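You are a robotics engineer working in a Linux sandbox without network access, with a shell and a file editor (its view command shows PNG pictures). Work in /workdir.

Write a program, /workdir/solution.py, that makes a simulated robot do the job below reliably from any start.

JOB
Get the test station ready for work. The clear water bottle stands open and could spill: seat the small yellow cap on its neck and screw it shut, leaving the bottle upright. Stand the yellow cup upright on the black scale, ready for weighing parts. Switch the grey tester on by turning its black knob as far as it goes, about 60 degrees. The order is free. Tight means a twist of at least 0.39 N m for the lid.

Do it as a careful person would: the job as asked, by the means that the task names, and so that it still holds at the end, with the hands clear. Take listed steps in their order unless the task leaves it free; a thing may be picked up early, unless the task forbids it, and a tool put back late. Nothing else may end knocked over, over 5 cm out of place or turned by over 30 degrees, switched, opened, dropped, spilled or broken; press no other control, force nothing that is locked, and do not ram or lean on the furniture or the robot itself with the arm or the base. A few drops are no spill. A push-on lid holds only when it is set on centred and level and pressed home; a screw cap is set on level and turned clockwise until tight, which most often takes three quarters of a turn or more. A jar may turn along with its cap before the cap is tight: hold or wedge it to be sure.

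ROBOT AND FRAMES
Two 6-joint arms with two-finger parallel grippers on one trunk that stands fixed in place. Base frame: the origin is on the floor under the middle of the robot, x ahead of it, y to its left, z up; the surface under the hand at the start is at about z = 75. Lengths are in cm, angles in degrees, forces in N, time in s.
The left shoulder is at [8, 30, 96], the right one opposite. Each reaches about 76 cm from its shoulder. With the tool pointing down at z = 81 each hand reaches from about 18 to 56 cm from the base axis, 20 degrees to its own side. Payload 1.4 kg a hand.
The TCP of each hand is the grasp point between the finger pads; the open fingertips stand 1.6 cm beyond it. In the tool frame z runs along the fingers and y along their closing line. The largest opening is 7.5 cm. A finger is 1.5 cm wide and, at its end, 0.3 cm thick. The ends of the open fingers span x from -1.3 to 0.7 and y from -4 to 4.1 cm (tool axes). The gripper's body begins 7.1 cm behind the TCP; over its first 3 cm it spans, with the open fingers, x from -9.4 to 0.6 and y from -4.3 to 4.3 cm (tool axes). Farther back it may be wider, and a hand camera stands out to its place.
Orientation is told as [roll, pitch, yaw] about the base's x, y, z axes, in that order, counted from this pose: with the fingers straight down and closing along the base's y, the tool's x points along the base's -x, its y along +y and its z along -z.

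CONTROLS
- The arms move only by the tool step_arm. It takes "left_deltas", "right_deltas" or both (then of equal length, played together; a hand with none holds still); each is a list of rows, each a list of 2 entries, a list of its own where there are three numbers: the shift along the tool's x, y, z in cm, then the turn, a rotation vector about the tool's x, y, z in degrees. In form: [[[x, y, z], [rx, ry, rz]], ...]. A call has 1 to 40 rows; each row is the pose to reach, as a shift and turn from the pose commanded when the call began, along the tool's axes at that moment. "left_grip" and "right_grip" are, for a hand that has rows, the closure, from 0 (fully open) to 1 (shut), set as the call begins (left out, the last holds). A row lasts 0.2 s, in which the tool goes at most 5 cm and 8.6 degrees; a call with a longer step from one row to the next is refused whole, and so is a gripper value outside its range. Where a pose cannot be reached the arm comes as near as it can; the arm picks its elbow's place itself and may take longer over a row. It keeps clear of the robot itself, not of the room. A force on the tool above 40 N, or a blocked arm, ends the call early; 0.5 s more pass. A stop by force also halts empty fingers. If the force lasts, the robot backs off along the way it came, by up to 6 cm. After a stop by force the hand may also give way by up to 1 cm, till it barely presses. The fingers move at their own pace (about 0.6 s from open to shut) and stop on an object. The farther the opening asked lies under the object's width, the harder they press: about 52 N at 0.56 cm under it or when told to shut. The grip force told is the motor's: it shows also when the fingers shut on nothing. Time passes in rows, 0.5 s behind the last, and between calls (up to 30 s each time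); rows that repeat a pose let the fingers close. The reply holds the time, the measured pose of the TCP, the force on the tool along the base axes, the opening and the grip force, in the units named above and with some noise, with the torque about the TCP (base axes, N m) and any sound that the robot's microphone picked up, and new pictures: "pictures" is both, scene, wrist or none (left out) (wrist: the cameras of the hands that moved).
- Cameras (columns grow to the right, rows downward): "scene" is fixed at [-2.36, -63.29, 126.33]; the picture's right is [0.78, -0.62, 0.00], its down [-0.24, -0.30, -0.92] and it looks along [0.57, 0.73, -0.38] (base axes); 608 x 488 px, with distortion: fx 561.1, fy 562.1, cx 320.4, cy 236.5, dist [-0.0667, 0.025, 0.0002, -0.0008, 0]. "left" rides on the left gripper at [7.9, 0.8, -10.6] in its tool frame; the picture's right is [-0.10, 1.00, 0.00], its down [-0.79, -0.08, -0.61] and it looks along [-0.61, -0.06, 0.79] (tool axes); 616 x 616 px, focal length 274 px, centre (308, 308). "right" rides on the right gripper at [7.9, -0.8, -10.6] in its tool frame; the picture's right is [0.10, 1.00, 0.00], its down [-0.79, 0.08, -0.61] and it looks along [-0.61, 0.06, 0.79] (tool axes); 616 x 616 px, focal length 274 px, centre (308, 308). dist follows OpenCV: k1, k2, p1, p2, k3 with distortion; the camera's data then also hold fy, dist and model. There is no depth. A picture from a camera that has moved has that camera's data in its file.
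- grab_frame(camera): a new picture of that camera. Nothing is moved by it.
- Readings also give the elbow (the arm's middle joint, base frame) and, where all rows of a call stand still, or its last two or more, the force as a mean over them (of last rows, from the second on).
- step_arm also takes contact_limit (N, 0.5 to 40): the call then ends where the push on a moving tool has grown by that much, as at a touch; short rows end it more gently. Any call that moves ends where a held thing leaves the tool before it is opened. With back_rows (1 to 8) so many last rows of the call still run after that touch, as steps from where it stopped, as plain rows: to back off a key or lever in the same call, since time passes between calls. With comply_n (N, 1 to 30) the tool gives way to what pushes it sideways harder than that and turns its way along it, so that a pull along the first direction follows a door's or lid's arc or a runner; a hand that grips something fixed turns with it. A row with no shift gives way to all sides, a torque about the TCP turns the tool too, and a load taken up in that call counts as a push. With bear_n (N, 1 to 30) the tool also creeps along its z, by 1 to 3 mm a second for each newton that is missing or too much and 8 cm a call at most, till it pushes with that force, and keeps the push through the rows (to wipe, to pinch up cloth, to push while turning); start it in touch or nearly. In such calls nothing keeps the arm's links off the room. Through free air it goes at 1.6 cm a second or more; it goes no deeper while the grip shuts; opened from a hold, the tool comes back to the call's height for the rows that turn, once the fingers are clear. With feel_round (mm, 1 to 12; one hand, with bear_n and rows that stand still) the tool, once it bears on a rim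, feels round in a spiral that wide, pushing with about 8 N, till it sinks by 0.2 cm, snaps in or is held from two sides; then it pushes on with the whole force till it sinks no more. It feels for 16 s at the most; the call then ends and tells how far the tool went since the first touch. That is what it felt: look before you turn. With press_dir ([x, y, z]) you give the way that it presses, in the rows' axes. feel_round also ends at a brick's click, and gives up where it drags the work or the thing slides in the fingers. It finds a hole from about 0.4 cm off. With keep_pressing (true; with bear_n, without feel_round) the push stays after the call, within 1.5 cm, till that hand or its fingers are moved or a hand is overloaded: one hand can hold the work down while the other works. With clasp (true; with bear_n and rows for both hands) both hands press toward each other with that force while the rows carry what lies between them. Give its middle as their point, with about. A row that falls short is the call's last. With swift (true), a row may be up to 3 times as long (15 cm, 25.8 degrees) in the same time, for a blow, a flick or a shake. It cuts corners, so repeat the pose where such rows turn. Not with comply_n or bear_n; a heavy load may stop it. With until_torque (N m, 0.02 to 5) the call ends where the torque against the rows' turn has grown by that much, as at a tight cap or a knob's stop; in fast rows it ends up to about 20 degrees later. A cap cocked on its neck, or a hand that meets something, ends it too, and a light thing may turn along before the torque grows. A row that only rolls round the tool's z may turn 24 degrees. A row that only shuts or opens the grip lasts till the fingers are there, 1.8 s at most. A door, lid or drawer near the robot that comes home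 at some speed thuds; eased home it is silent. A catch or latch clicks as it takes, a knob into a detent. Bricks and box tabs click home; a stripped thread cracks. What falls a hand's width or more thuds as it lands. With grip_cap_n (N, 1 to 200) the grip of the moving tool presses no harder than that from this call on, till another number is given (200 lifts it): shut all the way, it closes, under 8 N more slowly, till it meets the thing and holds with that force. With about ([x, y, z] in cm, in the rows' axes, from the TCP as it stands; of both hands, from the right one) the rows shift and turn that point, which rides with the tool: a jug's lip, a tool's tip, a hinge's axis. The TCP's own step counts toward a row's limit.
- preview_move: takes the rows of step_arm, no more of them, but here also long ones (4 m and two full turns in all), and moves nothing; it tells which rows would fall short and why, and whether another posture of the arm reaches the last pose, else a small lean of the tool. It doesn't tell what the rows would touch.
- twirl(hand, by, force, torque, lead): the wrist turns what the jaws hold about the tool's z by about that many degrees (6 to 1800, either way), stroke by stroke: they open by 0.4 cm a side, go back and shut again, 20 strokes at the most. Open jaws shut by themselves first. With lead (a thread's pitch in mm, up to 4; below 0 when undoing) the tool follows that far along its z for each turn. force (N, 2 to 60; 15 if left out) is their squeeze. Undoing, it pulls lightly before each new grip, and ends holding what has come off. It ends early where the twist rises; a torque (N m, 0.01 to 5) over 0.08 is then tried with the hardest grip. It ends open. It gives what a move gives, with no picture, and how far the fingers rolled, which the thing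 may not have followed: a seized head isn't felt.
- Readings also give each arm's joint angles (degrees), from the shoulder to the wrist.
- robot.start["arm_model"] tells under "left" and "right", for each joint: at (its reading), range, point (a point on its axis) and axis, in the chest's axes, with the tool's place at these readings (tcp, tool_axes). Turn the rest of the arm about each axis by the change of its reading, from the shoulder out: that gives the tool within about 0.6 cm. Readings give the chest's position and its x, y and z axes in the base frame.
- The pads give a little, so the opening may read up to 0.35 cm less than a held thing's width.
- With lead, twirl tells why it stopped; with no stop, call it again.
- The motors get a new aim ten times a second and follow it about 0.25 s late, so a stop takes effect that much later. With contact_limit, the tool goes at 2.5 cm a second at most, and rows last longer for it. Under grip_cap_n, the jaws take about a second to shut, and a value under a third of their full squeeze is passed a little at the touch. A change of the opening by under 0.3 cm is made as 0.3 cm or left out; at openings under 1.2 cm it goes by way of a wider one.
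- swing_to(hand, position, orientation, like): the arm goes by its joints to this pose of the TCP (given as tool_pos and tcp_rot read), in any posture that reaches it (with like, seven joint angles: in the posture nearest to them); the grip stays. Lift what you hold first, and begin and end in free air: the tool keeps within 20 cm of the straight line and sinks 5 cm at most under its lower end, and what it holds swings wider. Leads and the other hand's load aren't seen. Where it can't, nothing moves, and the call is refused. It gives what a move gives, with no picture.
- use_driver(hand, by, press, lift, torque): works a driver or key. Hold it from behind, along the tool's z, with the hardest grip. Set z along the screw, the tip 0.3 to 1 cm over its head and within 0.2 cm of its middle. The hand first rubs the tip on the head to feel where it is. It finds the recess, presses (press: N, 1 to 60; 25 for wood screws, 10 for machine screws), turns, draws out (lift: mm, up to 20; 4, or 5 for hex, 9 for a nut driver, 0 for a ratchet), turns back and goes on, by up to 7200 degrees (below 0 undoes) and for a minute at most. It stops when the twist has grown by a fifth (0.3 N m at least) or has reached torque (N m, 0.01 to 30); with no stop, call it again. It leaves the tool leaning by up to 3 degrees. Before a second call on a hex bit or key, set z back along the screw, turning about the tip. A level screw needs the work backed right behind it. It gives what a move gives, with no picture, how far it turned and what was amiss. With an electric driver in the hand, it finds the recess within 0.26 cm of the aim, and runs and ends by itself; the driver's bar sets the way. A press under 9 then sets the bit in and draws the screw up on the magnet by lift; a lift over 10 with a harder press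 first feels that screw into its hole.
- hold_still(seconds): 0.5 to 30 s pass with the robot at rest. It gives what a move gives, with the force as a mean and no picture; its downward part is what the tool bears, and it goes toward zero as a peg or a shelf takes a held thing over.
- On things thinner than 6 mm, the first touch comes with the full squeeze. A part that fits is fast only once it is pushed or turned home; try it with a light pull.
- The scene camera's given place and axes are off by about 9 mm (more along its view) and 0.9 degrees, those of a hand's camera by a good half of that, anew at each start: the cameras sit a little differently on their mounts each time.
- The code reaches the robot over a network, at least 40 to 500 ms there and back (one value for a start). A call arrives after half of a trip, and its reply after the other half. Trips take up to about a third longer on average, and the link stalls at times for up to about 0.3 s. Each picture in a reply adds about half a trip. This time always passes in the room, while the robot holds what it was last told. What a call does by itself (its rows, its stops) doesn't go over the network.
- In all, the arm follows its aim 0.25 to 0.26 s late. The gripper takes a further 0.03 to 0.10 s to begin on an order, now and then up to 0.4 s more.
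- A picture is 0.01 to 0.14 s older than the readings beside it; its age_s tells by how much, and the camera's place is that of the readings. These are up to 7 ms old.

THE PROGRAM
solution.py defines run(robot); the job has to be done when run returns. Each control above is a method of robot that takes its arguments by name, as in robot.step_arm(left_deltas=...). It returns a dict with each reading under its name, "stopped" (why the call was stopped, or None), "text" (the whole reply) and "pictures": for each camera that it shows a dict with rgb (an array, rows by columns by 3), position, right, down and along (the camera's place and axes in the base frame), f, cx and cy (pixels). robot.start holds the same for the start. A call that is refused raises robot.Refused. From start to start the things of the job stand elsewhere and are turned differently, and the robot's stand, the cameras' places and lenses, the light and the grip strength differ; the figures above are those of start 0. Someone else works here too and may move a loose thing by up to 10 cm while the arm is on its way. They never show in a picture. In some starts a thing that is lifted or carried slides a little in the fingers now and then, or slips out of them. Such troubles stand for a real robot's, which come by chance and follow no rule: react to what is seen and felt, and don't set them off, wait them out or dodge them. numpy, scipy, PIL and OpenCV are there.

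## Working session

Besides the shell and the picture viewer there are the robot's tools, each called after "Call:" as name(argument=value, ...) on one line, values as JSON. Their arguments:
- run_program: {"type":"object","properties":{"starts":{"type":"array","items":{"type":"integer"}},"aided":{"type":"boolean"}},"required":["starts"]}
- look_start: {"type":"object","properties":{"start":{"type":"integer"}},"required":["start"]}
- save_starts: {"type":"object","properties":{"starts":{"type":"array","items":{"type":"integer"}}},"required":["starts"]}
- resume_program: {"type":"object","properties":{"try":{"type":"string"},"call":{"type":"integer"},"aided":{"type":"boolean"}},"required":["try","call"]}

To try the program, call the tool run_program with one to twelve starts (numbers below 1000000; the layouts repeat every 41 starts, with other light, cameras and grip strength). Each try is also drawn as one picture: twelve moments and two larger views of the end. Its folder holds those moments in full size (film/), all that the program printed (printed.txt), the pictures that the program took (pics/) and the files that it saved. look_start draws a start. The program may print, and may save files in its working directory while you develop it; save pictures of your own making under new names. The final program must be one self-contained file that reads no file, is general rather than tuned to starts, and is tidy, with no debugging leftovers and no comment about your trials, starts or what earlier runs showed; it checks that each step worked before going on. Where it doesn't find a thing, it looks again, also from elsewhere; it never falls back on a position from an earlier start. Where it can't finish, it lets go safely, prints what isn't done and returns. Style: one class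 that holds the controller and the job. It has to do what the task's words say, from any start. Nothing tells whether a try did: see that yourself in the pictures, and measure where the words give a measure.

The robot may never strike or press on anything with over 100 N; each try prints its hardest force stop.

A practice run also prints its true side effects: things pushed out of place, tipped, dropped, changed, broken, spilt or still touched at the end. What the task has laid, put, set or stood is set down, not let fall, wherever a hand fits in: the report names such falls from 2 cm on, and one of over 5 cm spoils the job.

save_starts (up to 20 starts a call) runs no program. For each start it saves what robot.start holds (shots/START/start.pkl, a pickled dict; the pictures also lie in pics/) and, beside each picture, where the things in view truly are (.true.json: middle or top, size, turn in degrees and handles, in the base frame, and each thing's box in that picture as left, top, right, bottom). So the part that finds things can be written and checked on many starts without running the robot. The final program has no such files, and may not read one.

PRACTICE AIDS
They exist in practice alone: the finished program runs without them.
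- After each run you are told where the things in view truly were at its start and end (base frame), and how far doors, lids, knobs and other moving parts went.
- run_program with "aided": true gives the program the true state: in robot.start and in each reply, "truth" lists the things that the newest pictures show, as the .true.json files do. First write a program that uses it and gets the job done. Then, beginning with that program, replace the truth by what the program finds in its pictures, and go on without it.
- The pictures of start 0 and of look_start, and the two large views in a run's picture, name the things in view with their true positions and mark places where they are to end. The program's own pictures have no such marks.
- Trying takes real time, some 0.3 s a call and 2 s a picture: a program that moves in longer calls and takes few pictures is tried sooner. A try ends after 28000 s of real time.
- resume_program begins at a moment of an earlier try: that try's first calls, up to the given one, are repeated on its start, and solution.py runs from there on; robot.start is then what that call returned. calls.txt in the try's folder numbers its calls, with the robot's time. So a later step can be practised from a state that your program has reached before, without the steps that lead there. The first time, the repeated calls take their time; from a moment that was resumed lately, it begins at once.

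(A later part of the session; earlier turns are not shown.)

```bash
cd /workdir && cat > dev/brief.sh <<'E'
#!/bin/sh
# brief.sh run from to : compact log
awk -v a=$2 -v b=$3 '{if ($1+0>0) n=$1+0} n>=a && n<=b' runs/$1/log.txt | grep -v "head pan\|  route\| look .* |$" | sed 's/ |.*//; s/miss \(\[[^]]*\]\) \[[^]]*\]/\1/; s/  */ /g' | cut -c1-${4:-170}
E
chmod +x dev/brief.sh; dev/brief.sh 023_start233 82 173 | grep -v "true bottle\|look l tester" | awk 'NR<22 || /grip|!!|==|EVENT|Tz 0.[3-9]|Tz [1-9]|TEXT|bottle|true cap/' | head -100
```

```text
 true cap [53.0, 2.7, 97.8] -115.0 5 
82 grasp cap sup [0.92] [0.62] centre [0.41 0.01 1.39] was [0.41 0.01 1.39] true [0.96 -0.02 1.04] turn [-0.8 -0. -0.7]
82 look l neck[0.26 -0.05]
 true cap [53.0, 2.7, 97.8] -115.0 5 
83 207s go l [52.7 2.7 99.1 6.3 46.5 -0.4] [0.01 0.02 -0.25] F [5 -4 0] Tz 0.02 0.0 gap 3.06 
84 208s go l [52.8 2.6 99.5 6.3 47.3 -0.8] [0.09 -0.06 0.15] F [5 -4 1] Tz -0.03 0.03 gap 3.06 
85 210s go l [52.8 2.6 99.6 5.9 47.2 -1.1] [0.05 -0.06 0.16] F [5 -4 2] Tz 0.02 -0.01 gap 3.06 
86 211s go l [52.7 2.8 99.4 6.4 46.8 -0.8] [-0.02 0.15 -0.05] F [3 -3 0] Tz 0.0 0.05 gap 3.06 
 true cap [52.7, 2.7, 98.1] -115.0 1 
87 grasp cap sup [0.96] [0.62] centre [0.36 -0.01 1.47] was [0.36 -0.03 1.46] true [1. -0.12 0.92] turn [1.3 0.5 -0.7]
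87 look l neck[0.26 0.04]
 true cap [52.7, 2.7, 98.1] -115.0 1 
88 214s go l [52.6 2.8 98.7 6.1 46.8 -0.7] [-0.01 -0. 0.06] F [3 -3 2] Tz 0.06 0.05 gap 3.06 
89 217s go l [52.9 2.7 98.3 4.8 48.7 -2.8] [0.29 -0.13 1.64] F [4 -4 4] Tz -0.01 0.01 gap 3.06 
== tighten left 6.049869360918944 -58.95013063908105 [-0.65 0. 1.78 0. 42. 0. ]
90 218s grip l 0.0 -> 3.03 53.0
91 222s go l [53.4 3.2 97.5 -58.5 48.3 0.1] [0.31 -0.32 0.85] F [-7 2 -2] Tz 0.07 -0.07 gap 3.03 
 true cap [53.2, 2.8, 96.3] 180.0 0 
93 225s go l [53.2 3.3 97.6 -58.7 47.7 -0.4] [0.24 -0.26 0.01] F [-4 2 -2] Tz -0.05 0.02 gap 3.03 
94 226s grip l 4.5 -> 4.53 0.1
95 229s go l [52.8 2.9 97.2 6.2 42.2 0.1] [0.04 0.1 -0.26] F [-8 8 -3] Tz -0.09 -0.06 gap 4.53 
96 230s grip l 0.0 -> 3.04 53.6
 true cap [53.2, 2.8, 96.2] 116.0 0 
100 238s grip l 4.5 -> 4.54 0.1
102 243s grip l 0.0 -> 3.04 54.1
 true cap [53.2, 2.8, 96.1] 51.0 0 
106 250s grip l 4.5 -> 4.54 0.0
108 255s grip l 0.0 -> 3.04 53.2
 true cap [53.2, 2.8, 96.1] -14.0 0 
112 263s grip l 4.5 -> 4.54 0.1
114 268s grip l 0.0 -> 3.04 54.5
115 273s go l [53.4 3.4 97.2 -55.7 41.9 -0.6] [0.32 0.01 0.15] F [3 -4 1] Tz 0.92 -0.67 gap 3.04 
116 274s go l [53.3 3.4 97.2 -55.7 42. -0.6] [0.31 0.04 0.1 ] F [-12 3 -1] Tz 0.83 -0.58 gap 3.04 
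== let_go left
118 276s grip l 5.3 -> 5.35 0.1
== let_go right
123 289s grip r 7.5 -> 7.48 0.2
125 look r bottle[0.82 0.51]
== switch_on
== take left bottle [0. 0. 11. 0. 85. 0.] -8.40062672765562
127 302s grip l 7.5 -> 7.5 0.1
129 look l cup[0.21 -0.06] bottle[0.21 0.14]
133 look l cup[0.21 -0.03] bottle[0.13 0.13]
137 324s grip l 0.0 -> 5.98 28.4
139 grasp bottle sup [0. 0.71 0.62] [0. 0.84 1. ] centre [1.78 -0.25 0.78] was [1.78 0.01 0.75] true [0.36 -0.16 -0.23] turn [-1.3 0.1 1.3]
== put_down left
EVENT cap moved [52.9 2.7 96.1] -> [44.7 3.5 96.1] tilt 6 calls 139 143
143 grasp bottle sup [0. 0.65 0.62] [0. 0.8 1. ] centre [1.78 -0.12 0.08] was [1.78 -0.12 0.08] true [1.36 -0.08 -0.56] turn [-0.3 -0. -0. ]
EVENT cap moved [44.7 3.5 96.1] -> [45.5 2.6 96.1] tilt 3 calls 143 145
145 grasp bottle sup [0. 0.63 1. ] [0. 0.7 1. ] centre [1.49 -0.08 -0.04] was [1.49 -0.08 -0.03] true [1.35 -0.05 -0.56] turn [0.5 -0. 0.1]
== let_go left
 TEXT 151 ["left hand out of reach, approached as far as the arm can: row 1 (row 1: the arm can't take that pose from this posture; short by 0.0 cm and 3.0 degrees)"]
151 358s grip l 7.5 -> 7.46 0.1
EVENT cap moved [45.5 2.6 96.1] -> [44.9 1.7 96. ] tilt 0 calls 145 153
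!! put_down the bottle has been moved
== recover
== switch_on
156 376s grip r 0.0 -> 0.0 0.1
 TEXT 168 ['heard: click']
```

```bash
cd /workdir; ls; ls src dev; wc -l src/*.py; cat dev/brief.sh; ls -d */ | head -50
```

```text
build.sh
dev
pics
runs
shots
solution.py
src
start0
dev:
__pycache__
ba.py
ba2.pkl
ba2.py
ba3.py
brief.sh
common.py
crop.py
errfit.py
ex.py
exb.py
fric.py
gripS.npy
grip_model.py
hooks.py
kin.py
lag.py
lag2.py
lay.py
layouts.pkl
mont.py
ov.py
prog.py
pt1.py
pt2.py
rp.py
sim.py
summ.py
survey0.py

src:
__pycache__
a_geom.py
b_see.py
c_job.py
d_move.py
e_steps.py
  181 src/a_geom.py
  315 src/b_see.py
  233 src/c_job.py
  268 src/d_move.py
  310 src/e_steps.py
 1307 total
#!/bin/sh
# brief.sh run from to : compact log
awk -v a=$2 -v b=$3 '{if ($1+0>0) n=$1+0} n>=a && n<=b' runs/$1/log.txt | grep -v "head pan\|  route\| look .* |$" | sed 's/ |.*//; s/miss \(\[[^]]*\]\) \[[^]]*\]/\1/; s/  */ /g' | cut -c1-${4:-170}
dev/
pics/
runs/
shots/
src/
start0/
```

```bash
cd /workdir; cat src/a_geom.py src/b_see.py
```

```text
"""Caps the water bottle, stands the cup on the scale and switches the tester on."""
import itertools

import cv2
import numpy as np
from scipy.ndimage import map_coordinates
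from scipy.sparse.csgraph import dijkstra
from scipy.spatial.transform import Rotation

# Lengths are in cm, angles in degrees, forces in N.
SIDE = {"left": 1, "right": -1}
OTHER = {"left": "right", "right": "left"}
TABLE = 75.0
UP = np.array([0.0, 0.0, 1.0])

# An arm's joints in the order: base yaw, shoulder, elbow, wrist pitch, wrist yaw, roll.
UPPER_ARM, FOREARM, WRIST_LINK = 26.4, np.array([24.5, 0.0, 6.0]), 7.4
TCP_FROM_WRIST = np.array([4.4, 0.0, 16.63])
JOINT_LOW = np.array([-140.0, -80.0, 27.0, -85.0, -85.0, -114.0])
JOINT_HIGH = np.array([140.0, 112.0, 165.0, 85.0, 85.0, 114.0])
TOOL_DOWN = np.diag([-1.0, 1.0, -1.0])
TOOL_ON_WRIST = np.array([[0.0, 0.0, 1.0], [0.0, 1.0, 0.0], [-1.0, 0.0, 0.0]])

# Spheres that fill the hand, as tool x, y, z and radius; a finger's y counts from its pad.
FINGER = np.array(
    [(x, r, z, r) for z, r, xs in (
        (1.25, 0.35, (0.3, -0.6)), (0.1, 0.4, (0.3, -0.8, -1.9)), (-1.5, 0.55, (0.15, -1.8, -3.6)),
        (-3.2, 0.9, (-0.2, -2.7, -5.2)), (-5.3, 1.3, (-0.6, -3.0, -5.5, -8.1))) for x in xs])
HAND_BODY = np.array(
    [(x, y, -8.2, 1.7) for x in (-1.0, -4.4, -7.8) for y in (-2.8, 0.0, 2.8)]
    + [(-4.4, 0.0, z, 3.2) for z in (-11.5, -15.0, -18.0)]
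    + [(8.0, 0.8, -10.9, 1.6), (5.0, 0.5, -12.0, 1.1), (2.0, 0.2, -12.5, 1.1)])


def norm(v, **options):
    return np.linalg.norm(v, axis=-1, **options)


def unit(v):
    return v / (norm(v, keepdims=True) + 1e-12)


def wrap(angle):
    return (angle + 180.0) % 360.0 - 180.0


def bearing(v):
    return np.degrees(np.arctan2(v[..., 1], v[..., 0]))


def about(axis, angle):
    """Rotation matrices about the x, y or z axis (0, 1, 2) for any array of angles."""
    angle = np.radians(angle)
    i, j = (axis + 1) % 3, (axis + 2) % 3
    out = np.zeros(np.shape(angle) + (3, 3))
    out[..., axis, axis] = 1.0
    out[..., i, i] = out[..., j, j] = np.cos(angle)
    out[..., j, i] = np.sin(angle)
    out[..., i, j] = -np.sin(angle)
    return out


def rotation(vector):
    return Rotation.from_rotvec(np.array(vector, float), degrees=True).as_matrix()


def rotvec(matrix):
    return Rotation.from_matrix(matrix).as_rotvec(degrees=True)


def flip(matrix):
    return np.swapaxes(matrix, -1, -2)


def facing(heading, pitch, roll=0.0):
    """The tool leaning by pitch from straight down toward heading, rolled about its own z."""
    return about(2, heading) @ about(1, -np.asarray(pitch, float)) @ TOOL_DOWN @ about(2, roll)


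def axes_of(poses):
    """A pose is the TCP's x, y, z with the tool's heading, pitch and roll."""
    return facing(poses[..., 3], poses[..., 4], poses[..., 5])


def pose_of(tcp, axes):
    heading, pitch = bearing(axes[:, 2]), np.degrees(np.arccos(np.clip(-axes[2, 2], -1, 1)))
    return np.r_[tcp, heading, pitch, bearing(facing(heading, pitch).T @ axes[:, 0])]


def posed(point, angles, tool_point=(0.0, 0.0, 0.0)):
    """The poses with these headings, pitches and rolls that put a point of the tool on a point in the room."""
    angles = np.asarray(angles, float)
    axes = facing(angles[..., 0], angles[..., 1], angles[..., 2])
    tcp = point - (axes @ np.asarray(tool_point)[..., None])[..., 0]
    return np.concatenate([tcp, np.broadcast_to(angles, tcp.shape)], -1)


def shifted(poses, shift):
    shift = np.asarray(shift, float)
    return poses + np.concatenate([shift, np.zeros_like(shift)], -1)


def placed(grasp, foot, heading):
    """The poses with these headings in which a hand has this grasp of a round thing standing at foot."""
    heading = np.asarray(heading, float)
    tcp = foot + about(2, heading) @ grasp[:3]
    return np.concatenate([tcp, np.broadcast_to(grasp[3:] + heading[..., None] * [1, 0, 0], tcp.shape)], -1)


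def grasp_of(pose, foot):
    """A grasp is the hand's pose as seen from the thing's foot, with the heading taken out."""
    return np.r_[(pose[:3] - foot) @ about(2, pose[3]), 0.0, pose[4:]]


def change(start, goal):
    step = goal - start
    return np.concatenate([step[..., :3], wrap(step[..., 3:])], -1)


def span(step):
    """The length of a change of pose, with four degrees for a centimetre."""
    return norm(step * [1, 1, 1, 0.25, 0.25, 0.25])


def arm_base(hand):
    return np.array([6.0, 30.0 * SIDE[hand], 96.0])


def forward(hand, q):
    """The TCP, the tool's axes and the points of the arm for any array of joint angles."""
    frame = about(2, q[..., 0])
    shoulder = arm_base(hand) + 2.0 * frame[..., 0]
    frame = frame @ about(1, q[..., 1])
    elbow = shoulder + UPPER_ARM * frame[..., 2]
    frame = frame @ about(1, q[..., 2] - 90.0)
    knuckle = elbow + frame @ FOREARM
    frame = frame @ about(1, q[..., 3])
    wrist = knuckle + WRIST_LINK * frame[..., 0]
    axes = frame @ about(2, q[..., 4]) @ about(0, q[..., 5]) @ TOOL_ON_WRIST
    return wrist + axes @ TCP_FROM_WRIST, axes, (shoulder, elbow, knuckle, wrist, wrist + 4.5 * frame[..., 2])


def inverse(hand, tcp, axes):
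    """Joint angles for any array of poses; beyond the arm's length the elbow comes out too straight."""
    wrist = tcp - axes @ TCP_FROM_WRIST - arm_base(hand)
    yaw = bearing(wrist)
    local = about(2, -yaw) @ axes @ TOOL_ON_WRIST.T
    dip = np.arctan2(-local[..., 2, 0], local[..., 0, 0])
    out = norm(wrist[..., :2]) - 2.0 - WRIST_LINK * np.cos(dip)
    rise = wrist[..., 2] + WRIST_LINK * np.sin(dip)
    fore = norm(FOREARM)
    cos_bend = np.clip((out ** 2 + rise ** 2 - UPPER_ARM ** 2 - fore ** 2) / (2 * UPPER_ARM * fore), -1, 1)
    bend = np.arccos(cos_bend)
    shoulder = np.degrees(np.arctan2(out, rise) - np.arctan2(fore * np.sin(bend), UPPER_ARM + fore * cos_bend))
    elbow = np.degrees(bend + np.arctan2(FOREARM[2], FOREARM[0]))
    return np.stack([yaw, shoulder, elbow, wrap(np.degrees(dip) - shoulder - elbow + 90.0),
                     np.degrees(np.arcsin(np.clip(local[..., 1, 0], -1, 1))),
                     np.degrees(np.arctan2(-local[..., 1, 2], local[..., 1, 1]))], -1)


def joint_slack(q):
    return np.minimum(q - JOINT_LOW, JOINT_HIGH - q).min(-1)


def dead_band(q):
    """How far each joint trails its aim; the shoulder's friction grows with the arm's reach."""
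    tcp, _, (shoulder, elbow, _, wrist, _) = forward("left", q)
    load = norm((elbow + 1.5 * wrist + 0.5 * tcp - 3 * shoulder)[:2]) / 150
    return np.array([0.18, max(0.45, 1.5 * load - 0.2), 0.5, 0.3, 0.32, 0.29])


def box_distance(points, origin, heading, low, high):
    local = (points - origin) @ about(2, heading)
    beyond = np.maximum(np.array(low) - local, local - np.array(high))
    return norm(np.maximum(beyond, 0)) + np.minimum(beyond.max(-1), 0)


def post_distance(points, foot, radius, height):
    beyond = np.stack([norm(points[..., :2] - foot[:2]) - radius, points[..., 2] - foot[2] - height], -1)
    return norm(np.maximum(beyond, 0)) + np.minimum(beyond.max(-1), 0)


# The left hand camera's nominal mount and the open gripper's edges that it sees (tool frame).
# The right hand is the mirror image of the left.
FOCAL, CENTRE, PIXELS = 274.5, 307.5, 616
LENS_PLACE = np.array([8.0, 0.8, -10.63])
LENS_AXES = Rotation.from_matrix(
    [[-0.097, -0.787, -0.609], [0.995, -0.077, -0.060], [0.0, -0.612, 0.791]]).as_matrix()
GRIPPER_EDGES = np.array([
    [-0.35, -3.65, 1.42, -6.08, -4.03, -4.69], [0.72, -4.0, 1.31, 0.69, -4.48, -1.13],
    [0.71, -4.51, -1.3, 0.72, -6.2, -5.36], [0.7, -6.24, -5.47, 0.7, -6.26, -6.15],
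    [0.11, -6.21, -6.26, -4.86, -6.2, -6.25], [-0.58, 3.73, 1.25, -4.69, 3.98, -3.28],
    [0.69, 4.11, 1.24, 0.71, 4.53, -1.15], [0.75, 4.59, -1.47, 0.72, 6.02, -4.88],
    [0.57, 6.2, -5.2, 0.58, 6.22, -6.92], [0.74, 6.3, -6.95, -3.32, 6.34, -6.92],
    [0.8, 0.95, -6.46, 0.79, 2.75, -6.45], [-0.07, 0.19, -6.46, 0.46, 0.27, -7.34],
    [0.07, -2.19, -7.11, 0.03, 0.39, -7.1], [-3.16, -3.66, -8.63, -9.25, -3.74, -8.59],
    [-1.79, 3.72, -8.63, -8.06, 3.72, -8.63], [0.61, -4.24, 1.7, 0.77, -3.88, 1.37],
    [0.3, 4.2, 2.16, 0.62, 4.05, 1.58]]).reshape(-1, 2, 3)

# Sizes of the things, from the middle of their foot. The tester's origin lies under its knob
# and the scale's under its middle; their x points away from the user.
CAP_RADIUS, CAP_HEIGHT = 1.55, 1.35
CUP_FOOT, CUP_RIM, CUP_HEIGHT = 2.88, 3.69, 10.1
BOTTLE_RADIUS, BOTTLE_HEIGHT = 3.25, 21.3
RING_RADIUS, RING_FOOT, RING_TOP = 1.53, 19.95, 20.3
SCALE_HEIGHT, PAN_MIDDLE = 1.8, np.array([1.9, 0.0, 1.8])
KNOB_HEIGHT = 4.0
YELLOW, BRIGHT, DARK, ANY = range(4)


def lathe(*profile):
    """Points of a body of revolution, from pairs of radius and height."""
    turn = np.linspace(0, 2 * np.pi, 72, endpoint=False)
    return np.vstack([np.c_[r * np.cos(turn), r * np.sin(turn), np.full(72, z)] for r, z in profile])


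def block(xs, ys, zs):
    return np.array(list(itertools.product(xs, ys, zs)), float)


def part(points, contrast, count, least, keep="all", halo=0.0):
    """A convex piece whose outline shows by a contrast at the least share of so many points.

    keep tells which stretch of the outline counts, halo by how many pixels blur widens it.
    """
    return {"points": points, "contrast": contrast, "count": count, "least": least, "keep": keep, "halo": halo}


RING = lathe((RING_RADIUS, RING_FOOT), (RING_RADIUS, RING_TOP))
SHAPES = {
    "tester": [part(block((-6.7, -2.29), (-1.88, 3.72), (0.89,)), YELLOW, 20, 0.75),
               part(block((-6.7, -2.29), (4.69, 10.32), (0.89,)), YELLOW, 20, 0.75),
               part(block((0.12,), (-3.4, 11.82), (0.97, 7.3)), BRIGHT, 32, 0.65, "front"),
               part(lathe((1.16, 0.0))[:, ::-1] + [-0.03, 0.0, KNOB_HEIGHT], DARK, 12, 0.0, "front")],
    "scale": [part(block((-9.8, -7.4), (-3.0, 3.0), (1.9,)), BRIGHT, 24, 0.8, halo=0.35),
              part(np.vstack([lathe((2.0, 1.72)) + corner for corner in block((-8.92, 8.92), (-6.45, 6.45), (0.0,))]),
                   ANY, 40, 0.6, halo=0.35)],
    "cup": [part(lathe((2.63, 0.0), (CUP_FOOT, 0.25), (CUP_RIM, CUP_HEIGHT)), YELLOW, 60, 0.82, halo=0.25)],
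    "bottle": [part(RING, YELLOW, 48, 0.8, "collar", halo=1.0),
               part(lathe((BOTTLE_RADIUS, 6.9), (BOTTLE_RADIUS, 11.3)), ANY, 64, 0.55, "sides", halo=0.2),
               part(lathe((BOTTLE_RADIUS, 6.78)), ANY, 24, 0.4, "near")],
    "neck": [part(RING, YELLOW, 64, 0.75, "collar", halo=0.5)],
    "cap": [part(lathe((CAP_RADIUS, 0.0), (CAP_RADIUS, 1.23), (1.45, CAP_HEIGHT)), YELLOW, 40, 0.9)],
}


def project(view, points):
    local = (points - view["place"]) @ view["axes"]
    return CENTRE + FOCAL * local[..., :2] / np.maximum(local[..., 2:], 0.5)


def cast(view, pixels, height):
    """Where the rays through these pixels meet a level plane (far off if they never do)."""
    rays = np.concatenate([(pixels - CENTRE) / FOCAL, np.ones(pixels.shape[:-1] + (1,))], -1) @ view["axes"].T
    reach = (height - view["place"][2]) / np.where(rays[..., 2:] == 0, 1e-9, rays[..., 2:])
    return view["place"] + rays * np.where(reach > 0, reach, 1e4)


def sample(image, pixels, order=1):
    return map_coordinates(image, [pixels[..., 1], pixels[..., 0]], order=order, mode="nearest")


def in_sight(view, pixels):
    inside = np.all((pixels > 3) & (pixels < PIXELS - 4), -1)
    return inside & (sample(view["hidden"], pixels, 0) == 0)


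def peak_offsets(response, offsets):
    """The strength and the sub-pixel place of the highest peak in each row."""
    top = response.max(1, keepdims=True)
    near = abs(offsets - offsets[response.argmax(1)][:, None]) < 2
    weight = np.maximum(response - 0.7 * top, 0) * near
    return top[:, 0], weight @ offsets / (weight.sum(1) + 1e-9)


def fit_mount(hand, images):
    """The place and axes of a hand's camera in its tool frame, from the gripper's own edges."""
    tensor = 0.0
    for image in images:
        level = cv2.GaussianBlur(np.log(np.float32(image[:, ::SIDE[hand]]) + 12), (0, 0), 0.8)
        gx, gy = cv2.Sobel(level, -1, 1, 0) / 8, cv2.Sobel(level, -1, 0, 1) / 8
        terms = np.dstack([(gx * gx).sum(2), (gx * gy).sum(2), (gy * gy).sum(2)])
        size = np.sqrt(terms[..., :1] + terms[..., 2:] + 1e-9)
        tensor = tensor + terms / (size * (0.06 + size)) / len(images)

    def strength(field, pixels, normal, order):
        xx, xy, yy = (sample(field[..., k], pixels, order) for k in range(3))
        return xx * normal[..., 0] ** 2 + 2 * xy * normal[..., 0] * normal[..., 1] + yy * normal[..., 1] ** 2

    counts = [8] * 15 + [2, 2]
    edges = np.repeat(GRIPPER_EDGES, counts, 0)
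    along = np.concatenate([(np.arange(n) + 0.5) / n for n in counts])[:, None]
    points = edges[:, 0] + along * (edges[:, 1] - edges[:, 0])
    view = {"place": LENS_PLACE, "axes": LENS_AXES}
    normal = unit(project(view, edges[:, 1]) - project(view, edges[:, 0]))[:, ::-1] * [1, -1]
    shifts = block(*[np.arange(-1.95, 2, 0.15)] * 3)
    shifts = shifts[norm(shifts) < 2.2]
    score = strength(cv2.GaussianBlur(tensor, (0, 0), 2.5), project(view, points - shifts[:, None]), normal, 0)
    error = np.r_[0.0, 0.0, 0.0, shifts[score.mean(1).argmax()]]

    def seen(e):
        return project({"place": LENS_PLACE + e[3:], "axes": rotation(e[:3]) @ LENS_AXES}, points)

    for width in (7, 5, 3, 2, 2):
        offsets = np.arange(-width, width + 0.1, 0.25)
        pixels = seen(error)
        top, gap = peak_offsets(
            strength(tensor, pixels[:, None] + offsets[:, None] * normal[:, None], normal[:, None], 1), offsets)
        slope = np.stack([((seen(error + step) - pixels) * normal).sum(1) for step in np.eye(6) * 1e-3], 1) * 1e3
        change = np.zeros(6)
        for _ in range(5):
            weight = (top > 0.2) / (1 + ((gap - slope @ change) * 5 / width) ** 2)
            change = np.linalg.solve(slope.T * weight @ slope + np.eye(6), slope.T * weight @ gap - error)
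        error += change
    mirror = np.array([1.0, SIDE[hand], 1.0])
    axes = mirror[:, None] * (rotation(error[:3]) @ LENS_AXES) * [SIDE[hand], 1.0, 1.0]
    return mirror * (LENS_PLACE + error[3:]), axes


def gripper_mask(mount, gap):
    """The pixels that the hand's own fingers and body hide."""
    finger = np.array([[0.8, -0.1, 1.7], [-0.8, -0.1, 1.7], [0.8, 0.5, 1.7], [0.8, 1.0, -1.2], [0.8, 2.7, -5.3],
                       [0.8, 2.7, -7.0], [0.8, -0.1, -7.0], [-9.4, -0.1, -6.0], [-9.4, 2.7, -7.0]])
    bodies = [(finger + [0, gap / 2, 0]) * [1, side, 1] for side in (-1, 1)]
    bodies.append(block((0.9, -9.4), (-4.4, 4.4), (-6.3, -12.5)))
    mask = np.zeros((PIXELS, PIXELS), np.uint8)
    for body in bodies:
        pixels = project({"place": mount[0], "axes": mount[1]}, body)
        cv2.fillConvexPoly(mask, cv2.convexHull(np.int32(pixels)), 1)
    return cv2.dilate(mask, np.ones((5, 5)))


def picture_layers(rgb):
    """The colours and the layers in which the things stand out."""
    colour = cv2.GaussianBlur(np.float32(rgb), (0, 0), 0.7)
    grey = colour.mean(2)
    yellow = colour[..., :2].min(2) - colour[..., 2]
    return {"colour": colour, "grey": grey, "yellowness": yellow / (grey + 15),
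            "layers": (yellow, grey + colour[..., 0] - colour[..., 2], -grey)}


def outline(view, parts, foot, axes):
    """Points along the outlines of a thing's parts, with their outward normals and part numbers."""
    found = []
    toward = view["place"] - foot
    for index, piece in enumerate(parts):
        points = foot + piece["points"] @ axes.T
        if ((points - view["place"]) @ view["axes"][:, 2]).min() < 2:
            continue
        if piece["keep"] == "front" and unit(toward) @ axes[:, 0] > -0.3:
            continue
        if piece["keep"] == "collar" and unit(view["place"] - points.mean(0)) @ axes[:, 2] < -0.15:
            continue
        corners = points[cv2.convexHull(np.float32(project(view, points)), returnPoints=False)[:, 0]]
        corners = np.vstack([corners, corners[:1]])
        sides = np.diff(project(view, corners), axis=0)
        run = np.r_[0, np.cumsum(norm(sides))]
        at = (np.arange(piece["count"]) + 0.5) * run[-1] / piece["count"]
        k = np.clip(np.searchsorted(run, at) - 1, 0, len(sides) - 1)
        chord = corners[k + 1] - corners[k]
        spots = corners[k] + ((at - run[k]) / (norm(sides)[k] + 1e-9))[:, None] * chord
        keep = np.ones(len(spots), bool)
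        if piece["keep"] in ("near", "collar"):
            keep = ((spots - foot) @ axes)[:, :2] @ unit((toward @ axes)[:2]) > -0.2
        elif piece["keep"] == "sides":
            keep = abs(unit(chord) @ axes[:, 2]) > 0.9
        found.append((spots[keep], unit(sides[k])[keep, ::-1] * [1, -1], np.full(keep.sum(), index)))
    if not found:
        return np.zeros((0, 3)), np.zeros((0, 2)), np.zeros(0, int)
    return tuple(np.concatenate(column) for column in zip(*found))


def contrast(view, kinds, inner, outer, order):
    """How well each pair of pixels shows the kind of edge that is looked for there."""
    out = np.zeros(inner.shape[:-1])
    for kind in set(kinds):
        rows = kinds == kind
        layers = view["layers"][kind:kind + 1] or [view["colour"][..., k] for k in range(3)]
        steps = np.stack([sample(one, inner[rows], order) - sample(one, outer[rows], order) for one in layers], -1)
        out[rows] = steps[..., 0] if kind != ANY else 0.6 * norm(steps) + 2 * abs(steps[..., 1] - steps[..., 0])
    return out


def pixel_slope(view, points, normal):
    """How far each point's image moves along its normal for a shift of the point."""
    local = (points - view["place"]) @ view["axes"]
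    slope = np.c_[normal, -(normal * local[:, :2]).sum(1) / local[:, 2]] * FOCAL / local[:, 2:]
    return slope @ view["axes"].T


def fit_shape(view, parts, foot, axes, spread=1.2, give=(3.0, 3.0, 6.0)):
    """Moves a thing's outline onto the picture's edges; give is how readily it turns about x, y, z."""
    points, normal, index = outline(view, parts, foot, axes)
    if in_sight(view, project(view, points)).sum() < 10:
        return None
    contrasts, halos = (np.array([piece[key] for piece in parts]) for key in ("contrast", "halo"))
    ray = points.mean(0) - view["place"]
    across = unit(np.cross(ray, view["axes"][:, 1]))
    grid = np.linspace(-spread, spread, 11)
    shifts = block(grid, grid, grid[1::2] * 2) @ np.array([across, np.cross(unit(ray), across), unit(ray)])
    pixels = project(view, points[:, None] + shifts)
    reach = np.clip(0.12 * spread * FOCAL / norm(ray), 1.5, 4.0) * normal[:, None]
    score = np.clip(contrast(view, contrasts[index], pixels - reach, pixels + reach, 0), 0, 40)
    score = np.where(in_sight(view, pixels), score, 10).mean(0) - 0.3 * norm(shifts) / spread
    foot, first_axes = foot + shifts[score.argmax()], axes
    stiffness = np.diag(np.r_[1 / np.radians(give), 0.5, 0.5, 0.5] ** 2) * 0.25
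    for width in (5.0, 4.0, 3.0, 2.0, 2.0):
        points, normal, index = outline(view, parts, foot, axes)
        pixels = project(view, points)
        shown = in_sight(view, pixels)
        if shown.sum() < 10:
            return None
        offsets = np.arange(-width, width + 0.1, 0.25)
        line = pixels[:, None] + offsets[:, None] * normal[:, None]
        top, gap = peak_offsets(
            contrast(view, contrasts[index], line - normal[:, None], line + normal[:, None], 1), offsets)
        sharp = shown & (top > 5 + 0.08 * sample(view["grey"], pixels)) & (abs(gap) < width - 0.4)
        gap, middle = gap - halos[index], points.mean(0)
        slope = pixel_slope(view, points, normal)
        slope = np.c_[np.cross(points - middle, slope), slope]
        turned, change = np.r_[np.radians(rotvec(axes @ first_axes.T)), 0, 0, 0], np.zeros(6)
        for _ in range(5):
            weight = sharp / (1 + ((gap - slope @ change) * 3.5 / width) ** 2)
            change = np.linalg.solve(slope.T * weight @ slope + stiffness, slope.T * weight @ gap - stiffness @ turned)
        turn = rotation(np.degrees(change[:3]))
        foot, axes = middle + turn @ (foot - middle) + change[3:], turn @ axes
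    good = sharp & (abs(gap - slope @ change) < 0.7 + 8.0 / norm(ray))
    tally = [np.bincount(index[rows], minlength=len(parts)) for rows in (good, shown, slice(None))]
    points = middle + (points - middle) @ turn.T + change[3:]
    return {"foot": foot, "axes": axes, "support": tally[0] / np.maximum(tally[1], 1),
            "shown": tally[1] / np.maximum(tally[2], 1), "range": norm(ray),
            "points": ((points - foot) @ axes)[good], "pixels": (pixels + gap[:, None] * normal)[good],
            "normal": normal[good], "part": index[good]}


def blobs(view, mask, least=12):
    """The outer contours of a mask's patches, away from the gripper."""
    contours = cv2.findContours(np.uint8(mask & (view["hidden"] == 0)), cv2.RETR_EXTERNAL, cv2.CHAIN_APPROX_NONE)[0]
    return [np.float64(cv2.convexHull(c)[:, 0]) for c in contours if len(c) >= least]


def area(polygon):
    return cv2.contourArea(cv2.convexHull(np.float32(polygon)))


def round_guesses(view, name):
    """Feet at which the cap, the cup or the bottle's ring would make one of the yellow patches."""
    body = SHAPES[name][0]["points"]
    for patch in blobs(view, view["yellowness"] > 0.3):
        foot = cast(view, (patch.min(0) + patch.max(0)) / 2, TABLE + body[:, 2].mean()) * [1, 1, 0] + TABLE * UP
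        if norm(foot - view["place"]) < 75:
            ratio = area(patch) / (area(project(view, foot + body)) + 1)
            if (0.12 if name == "bottle" else 0.45) < ratio < 1.8:
                yield foot, 0.0


def flat_guesses(view, mask, points):
    """Feet and headings at which a level rectangle of a thing would make one of the mask's patches."""
    width, length = np.ptp(points[:, :2], axis=0)
    for patch in blobs(view, mask, 24):
        flat = cast(view, patch, TABLE + points[0, 2])[:, :2]
        middle, size, angle = cv2.minAreaRect(np.float32(flat))
        sized = 0.7 < max(size) / length < 1.4 and 0.6 < min(size) / width < 1.5
        if sized and area(flat) > 0.7 * np.prod(size) and norm(middle - view["place"][:2]) < 70:
            outward = bearing(np.array(middle))
            heading = outward + (angle + 90 * (size[0] > size[1]) - outward + 90) % 180 - 90
            yield np.r_[middle, TABLE] - about(2, heading) @ points.mean(0) * [1, 1, 0], heading


def guesses(view, name):
    """Rough feet and headings at which the picture may show this thing."""
    if name == "tester":
        pads = [piece["points"] for piece in SHAPES[name][:2]]
        yellow = np.uint8(view["yellowness"] > 0.25)
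        yield from flat_guesses(view, cv2.morphologyEx(yellow, cv2.MORPH_CLOSE, np.ones((9, 9))) > 0, np.vstack(pads))
        for pad in pads:
            yield from flat_guesses(view, yellow > 0, pad)
    elif name == "scale":
        around = cv2.medianBlur(np.uint8(view["grey"]), 61)
        lit = cv2.morphologyEx(np.uint8(view["grey"] > 1.45 * around + 12), cv2.MORPH_CLOSE, np.ones((3, 3)))
        yield from flat_guesses(view, lit > 0, SHAPES[name][0]["points"])
    elif name != "neck":
        yield from round_guesses(view, name)


def trust(name, fit):
    """2 where the edges show a thing beyond doubt, 1 where they only bear out what was expected, else 0."""
    if fit is None:
        return 0
    shown, least = fit["shown"], np.array([piece["least"] for piece in SHAPES[name]])
    spare = np.where(shown < 0.3, 1.0, fit["support"] - least).min()
    if name == "bottle":
        whole, partly = shown[1] > 0.55 and (shown[0] > 0.55 or fit["range"] < 22), shown[0] > 0.55 or shown[1] > 0.85
    else:
        whole, partly = shown[:2].min() > 0.55, shown.max() > 0.4
    return 2 if whole and spare >= 0 else int(partly and spare >= -0.1)
```

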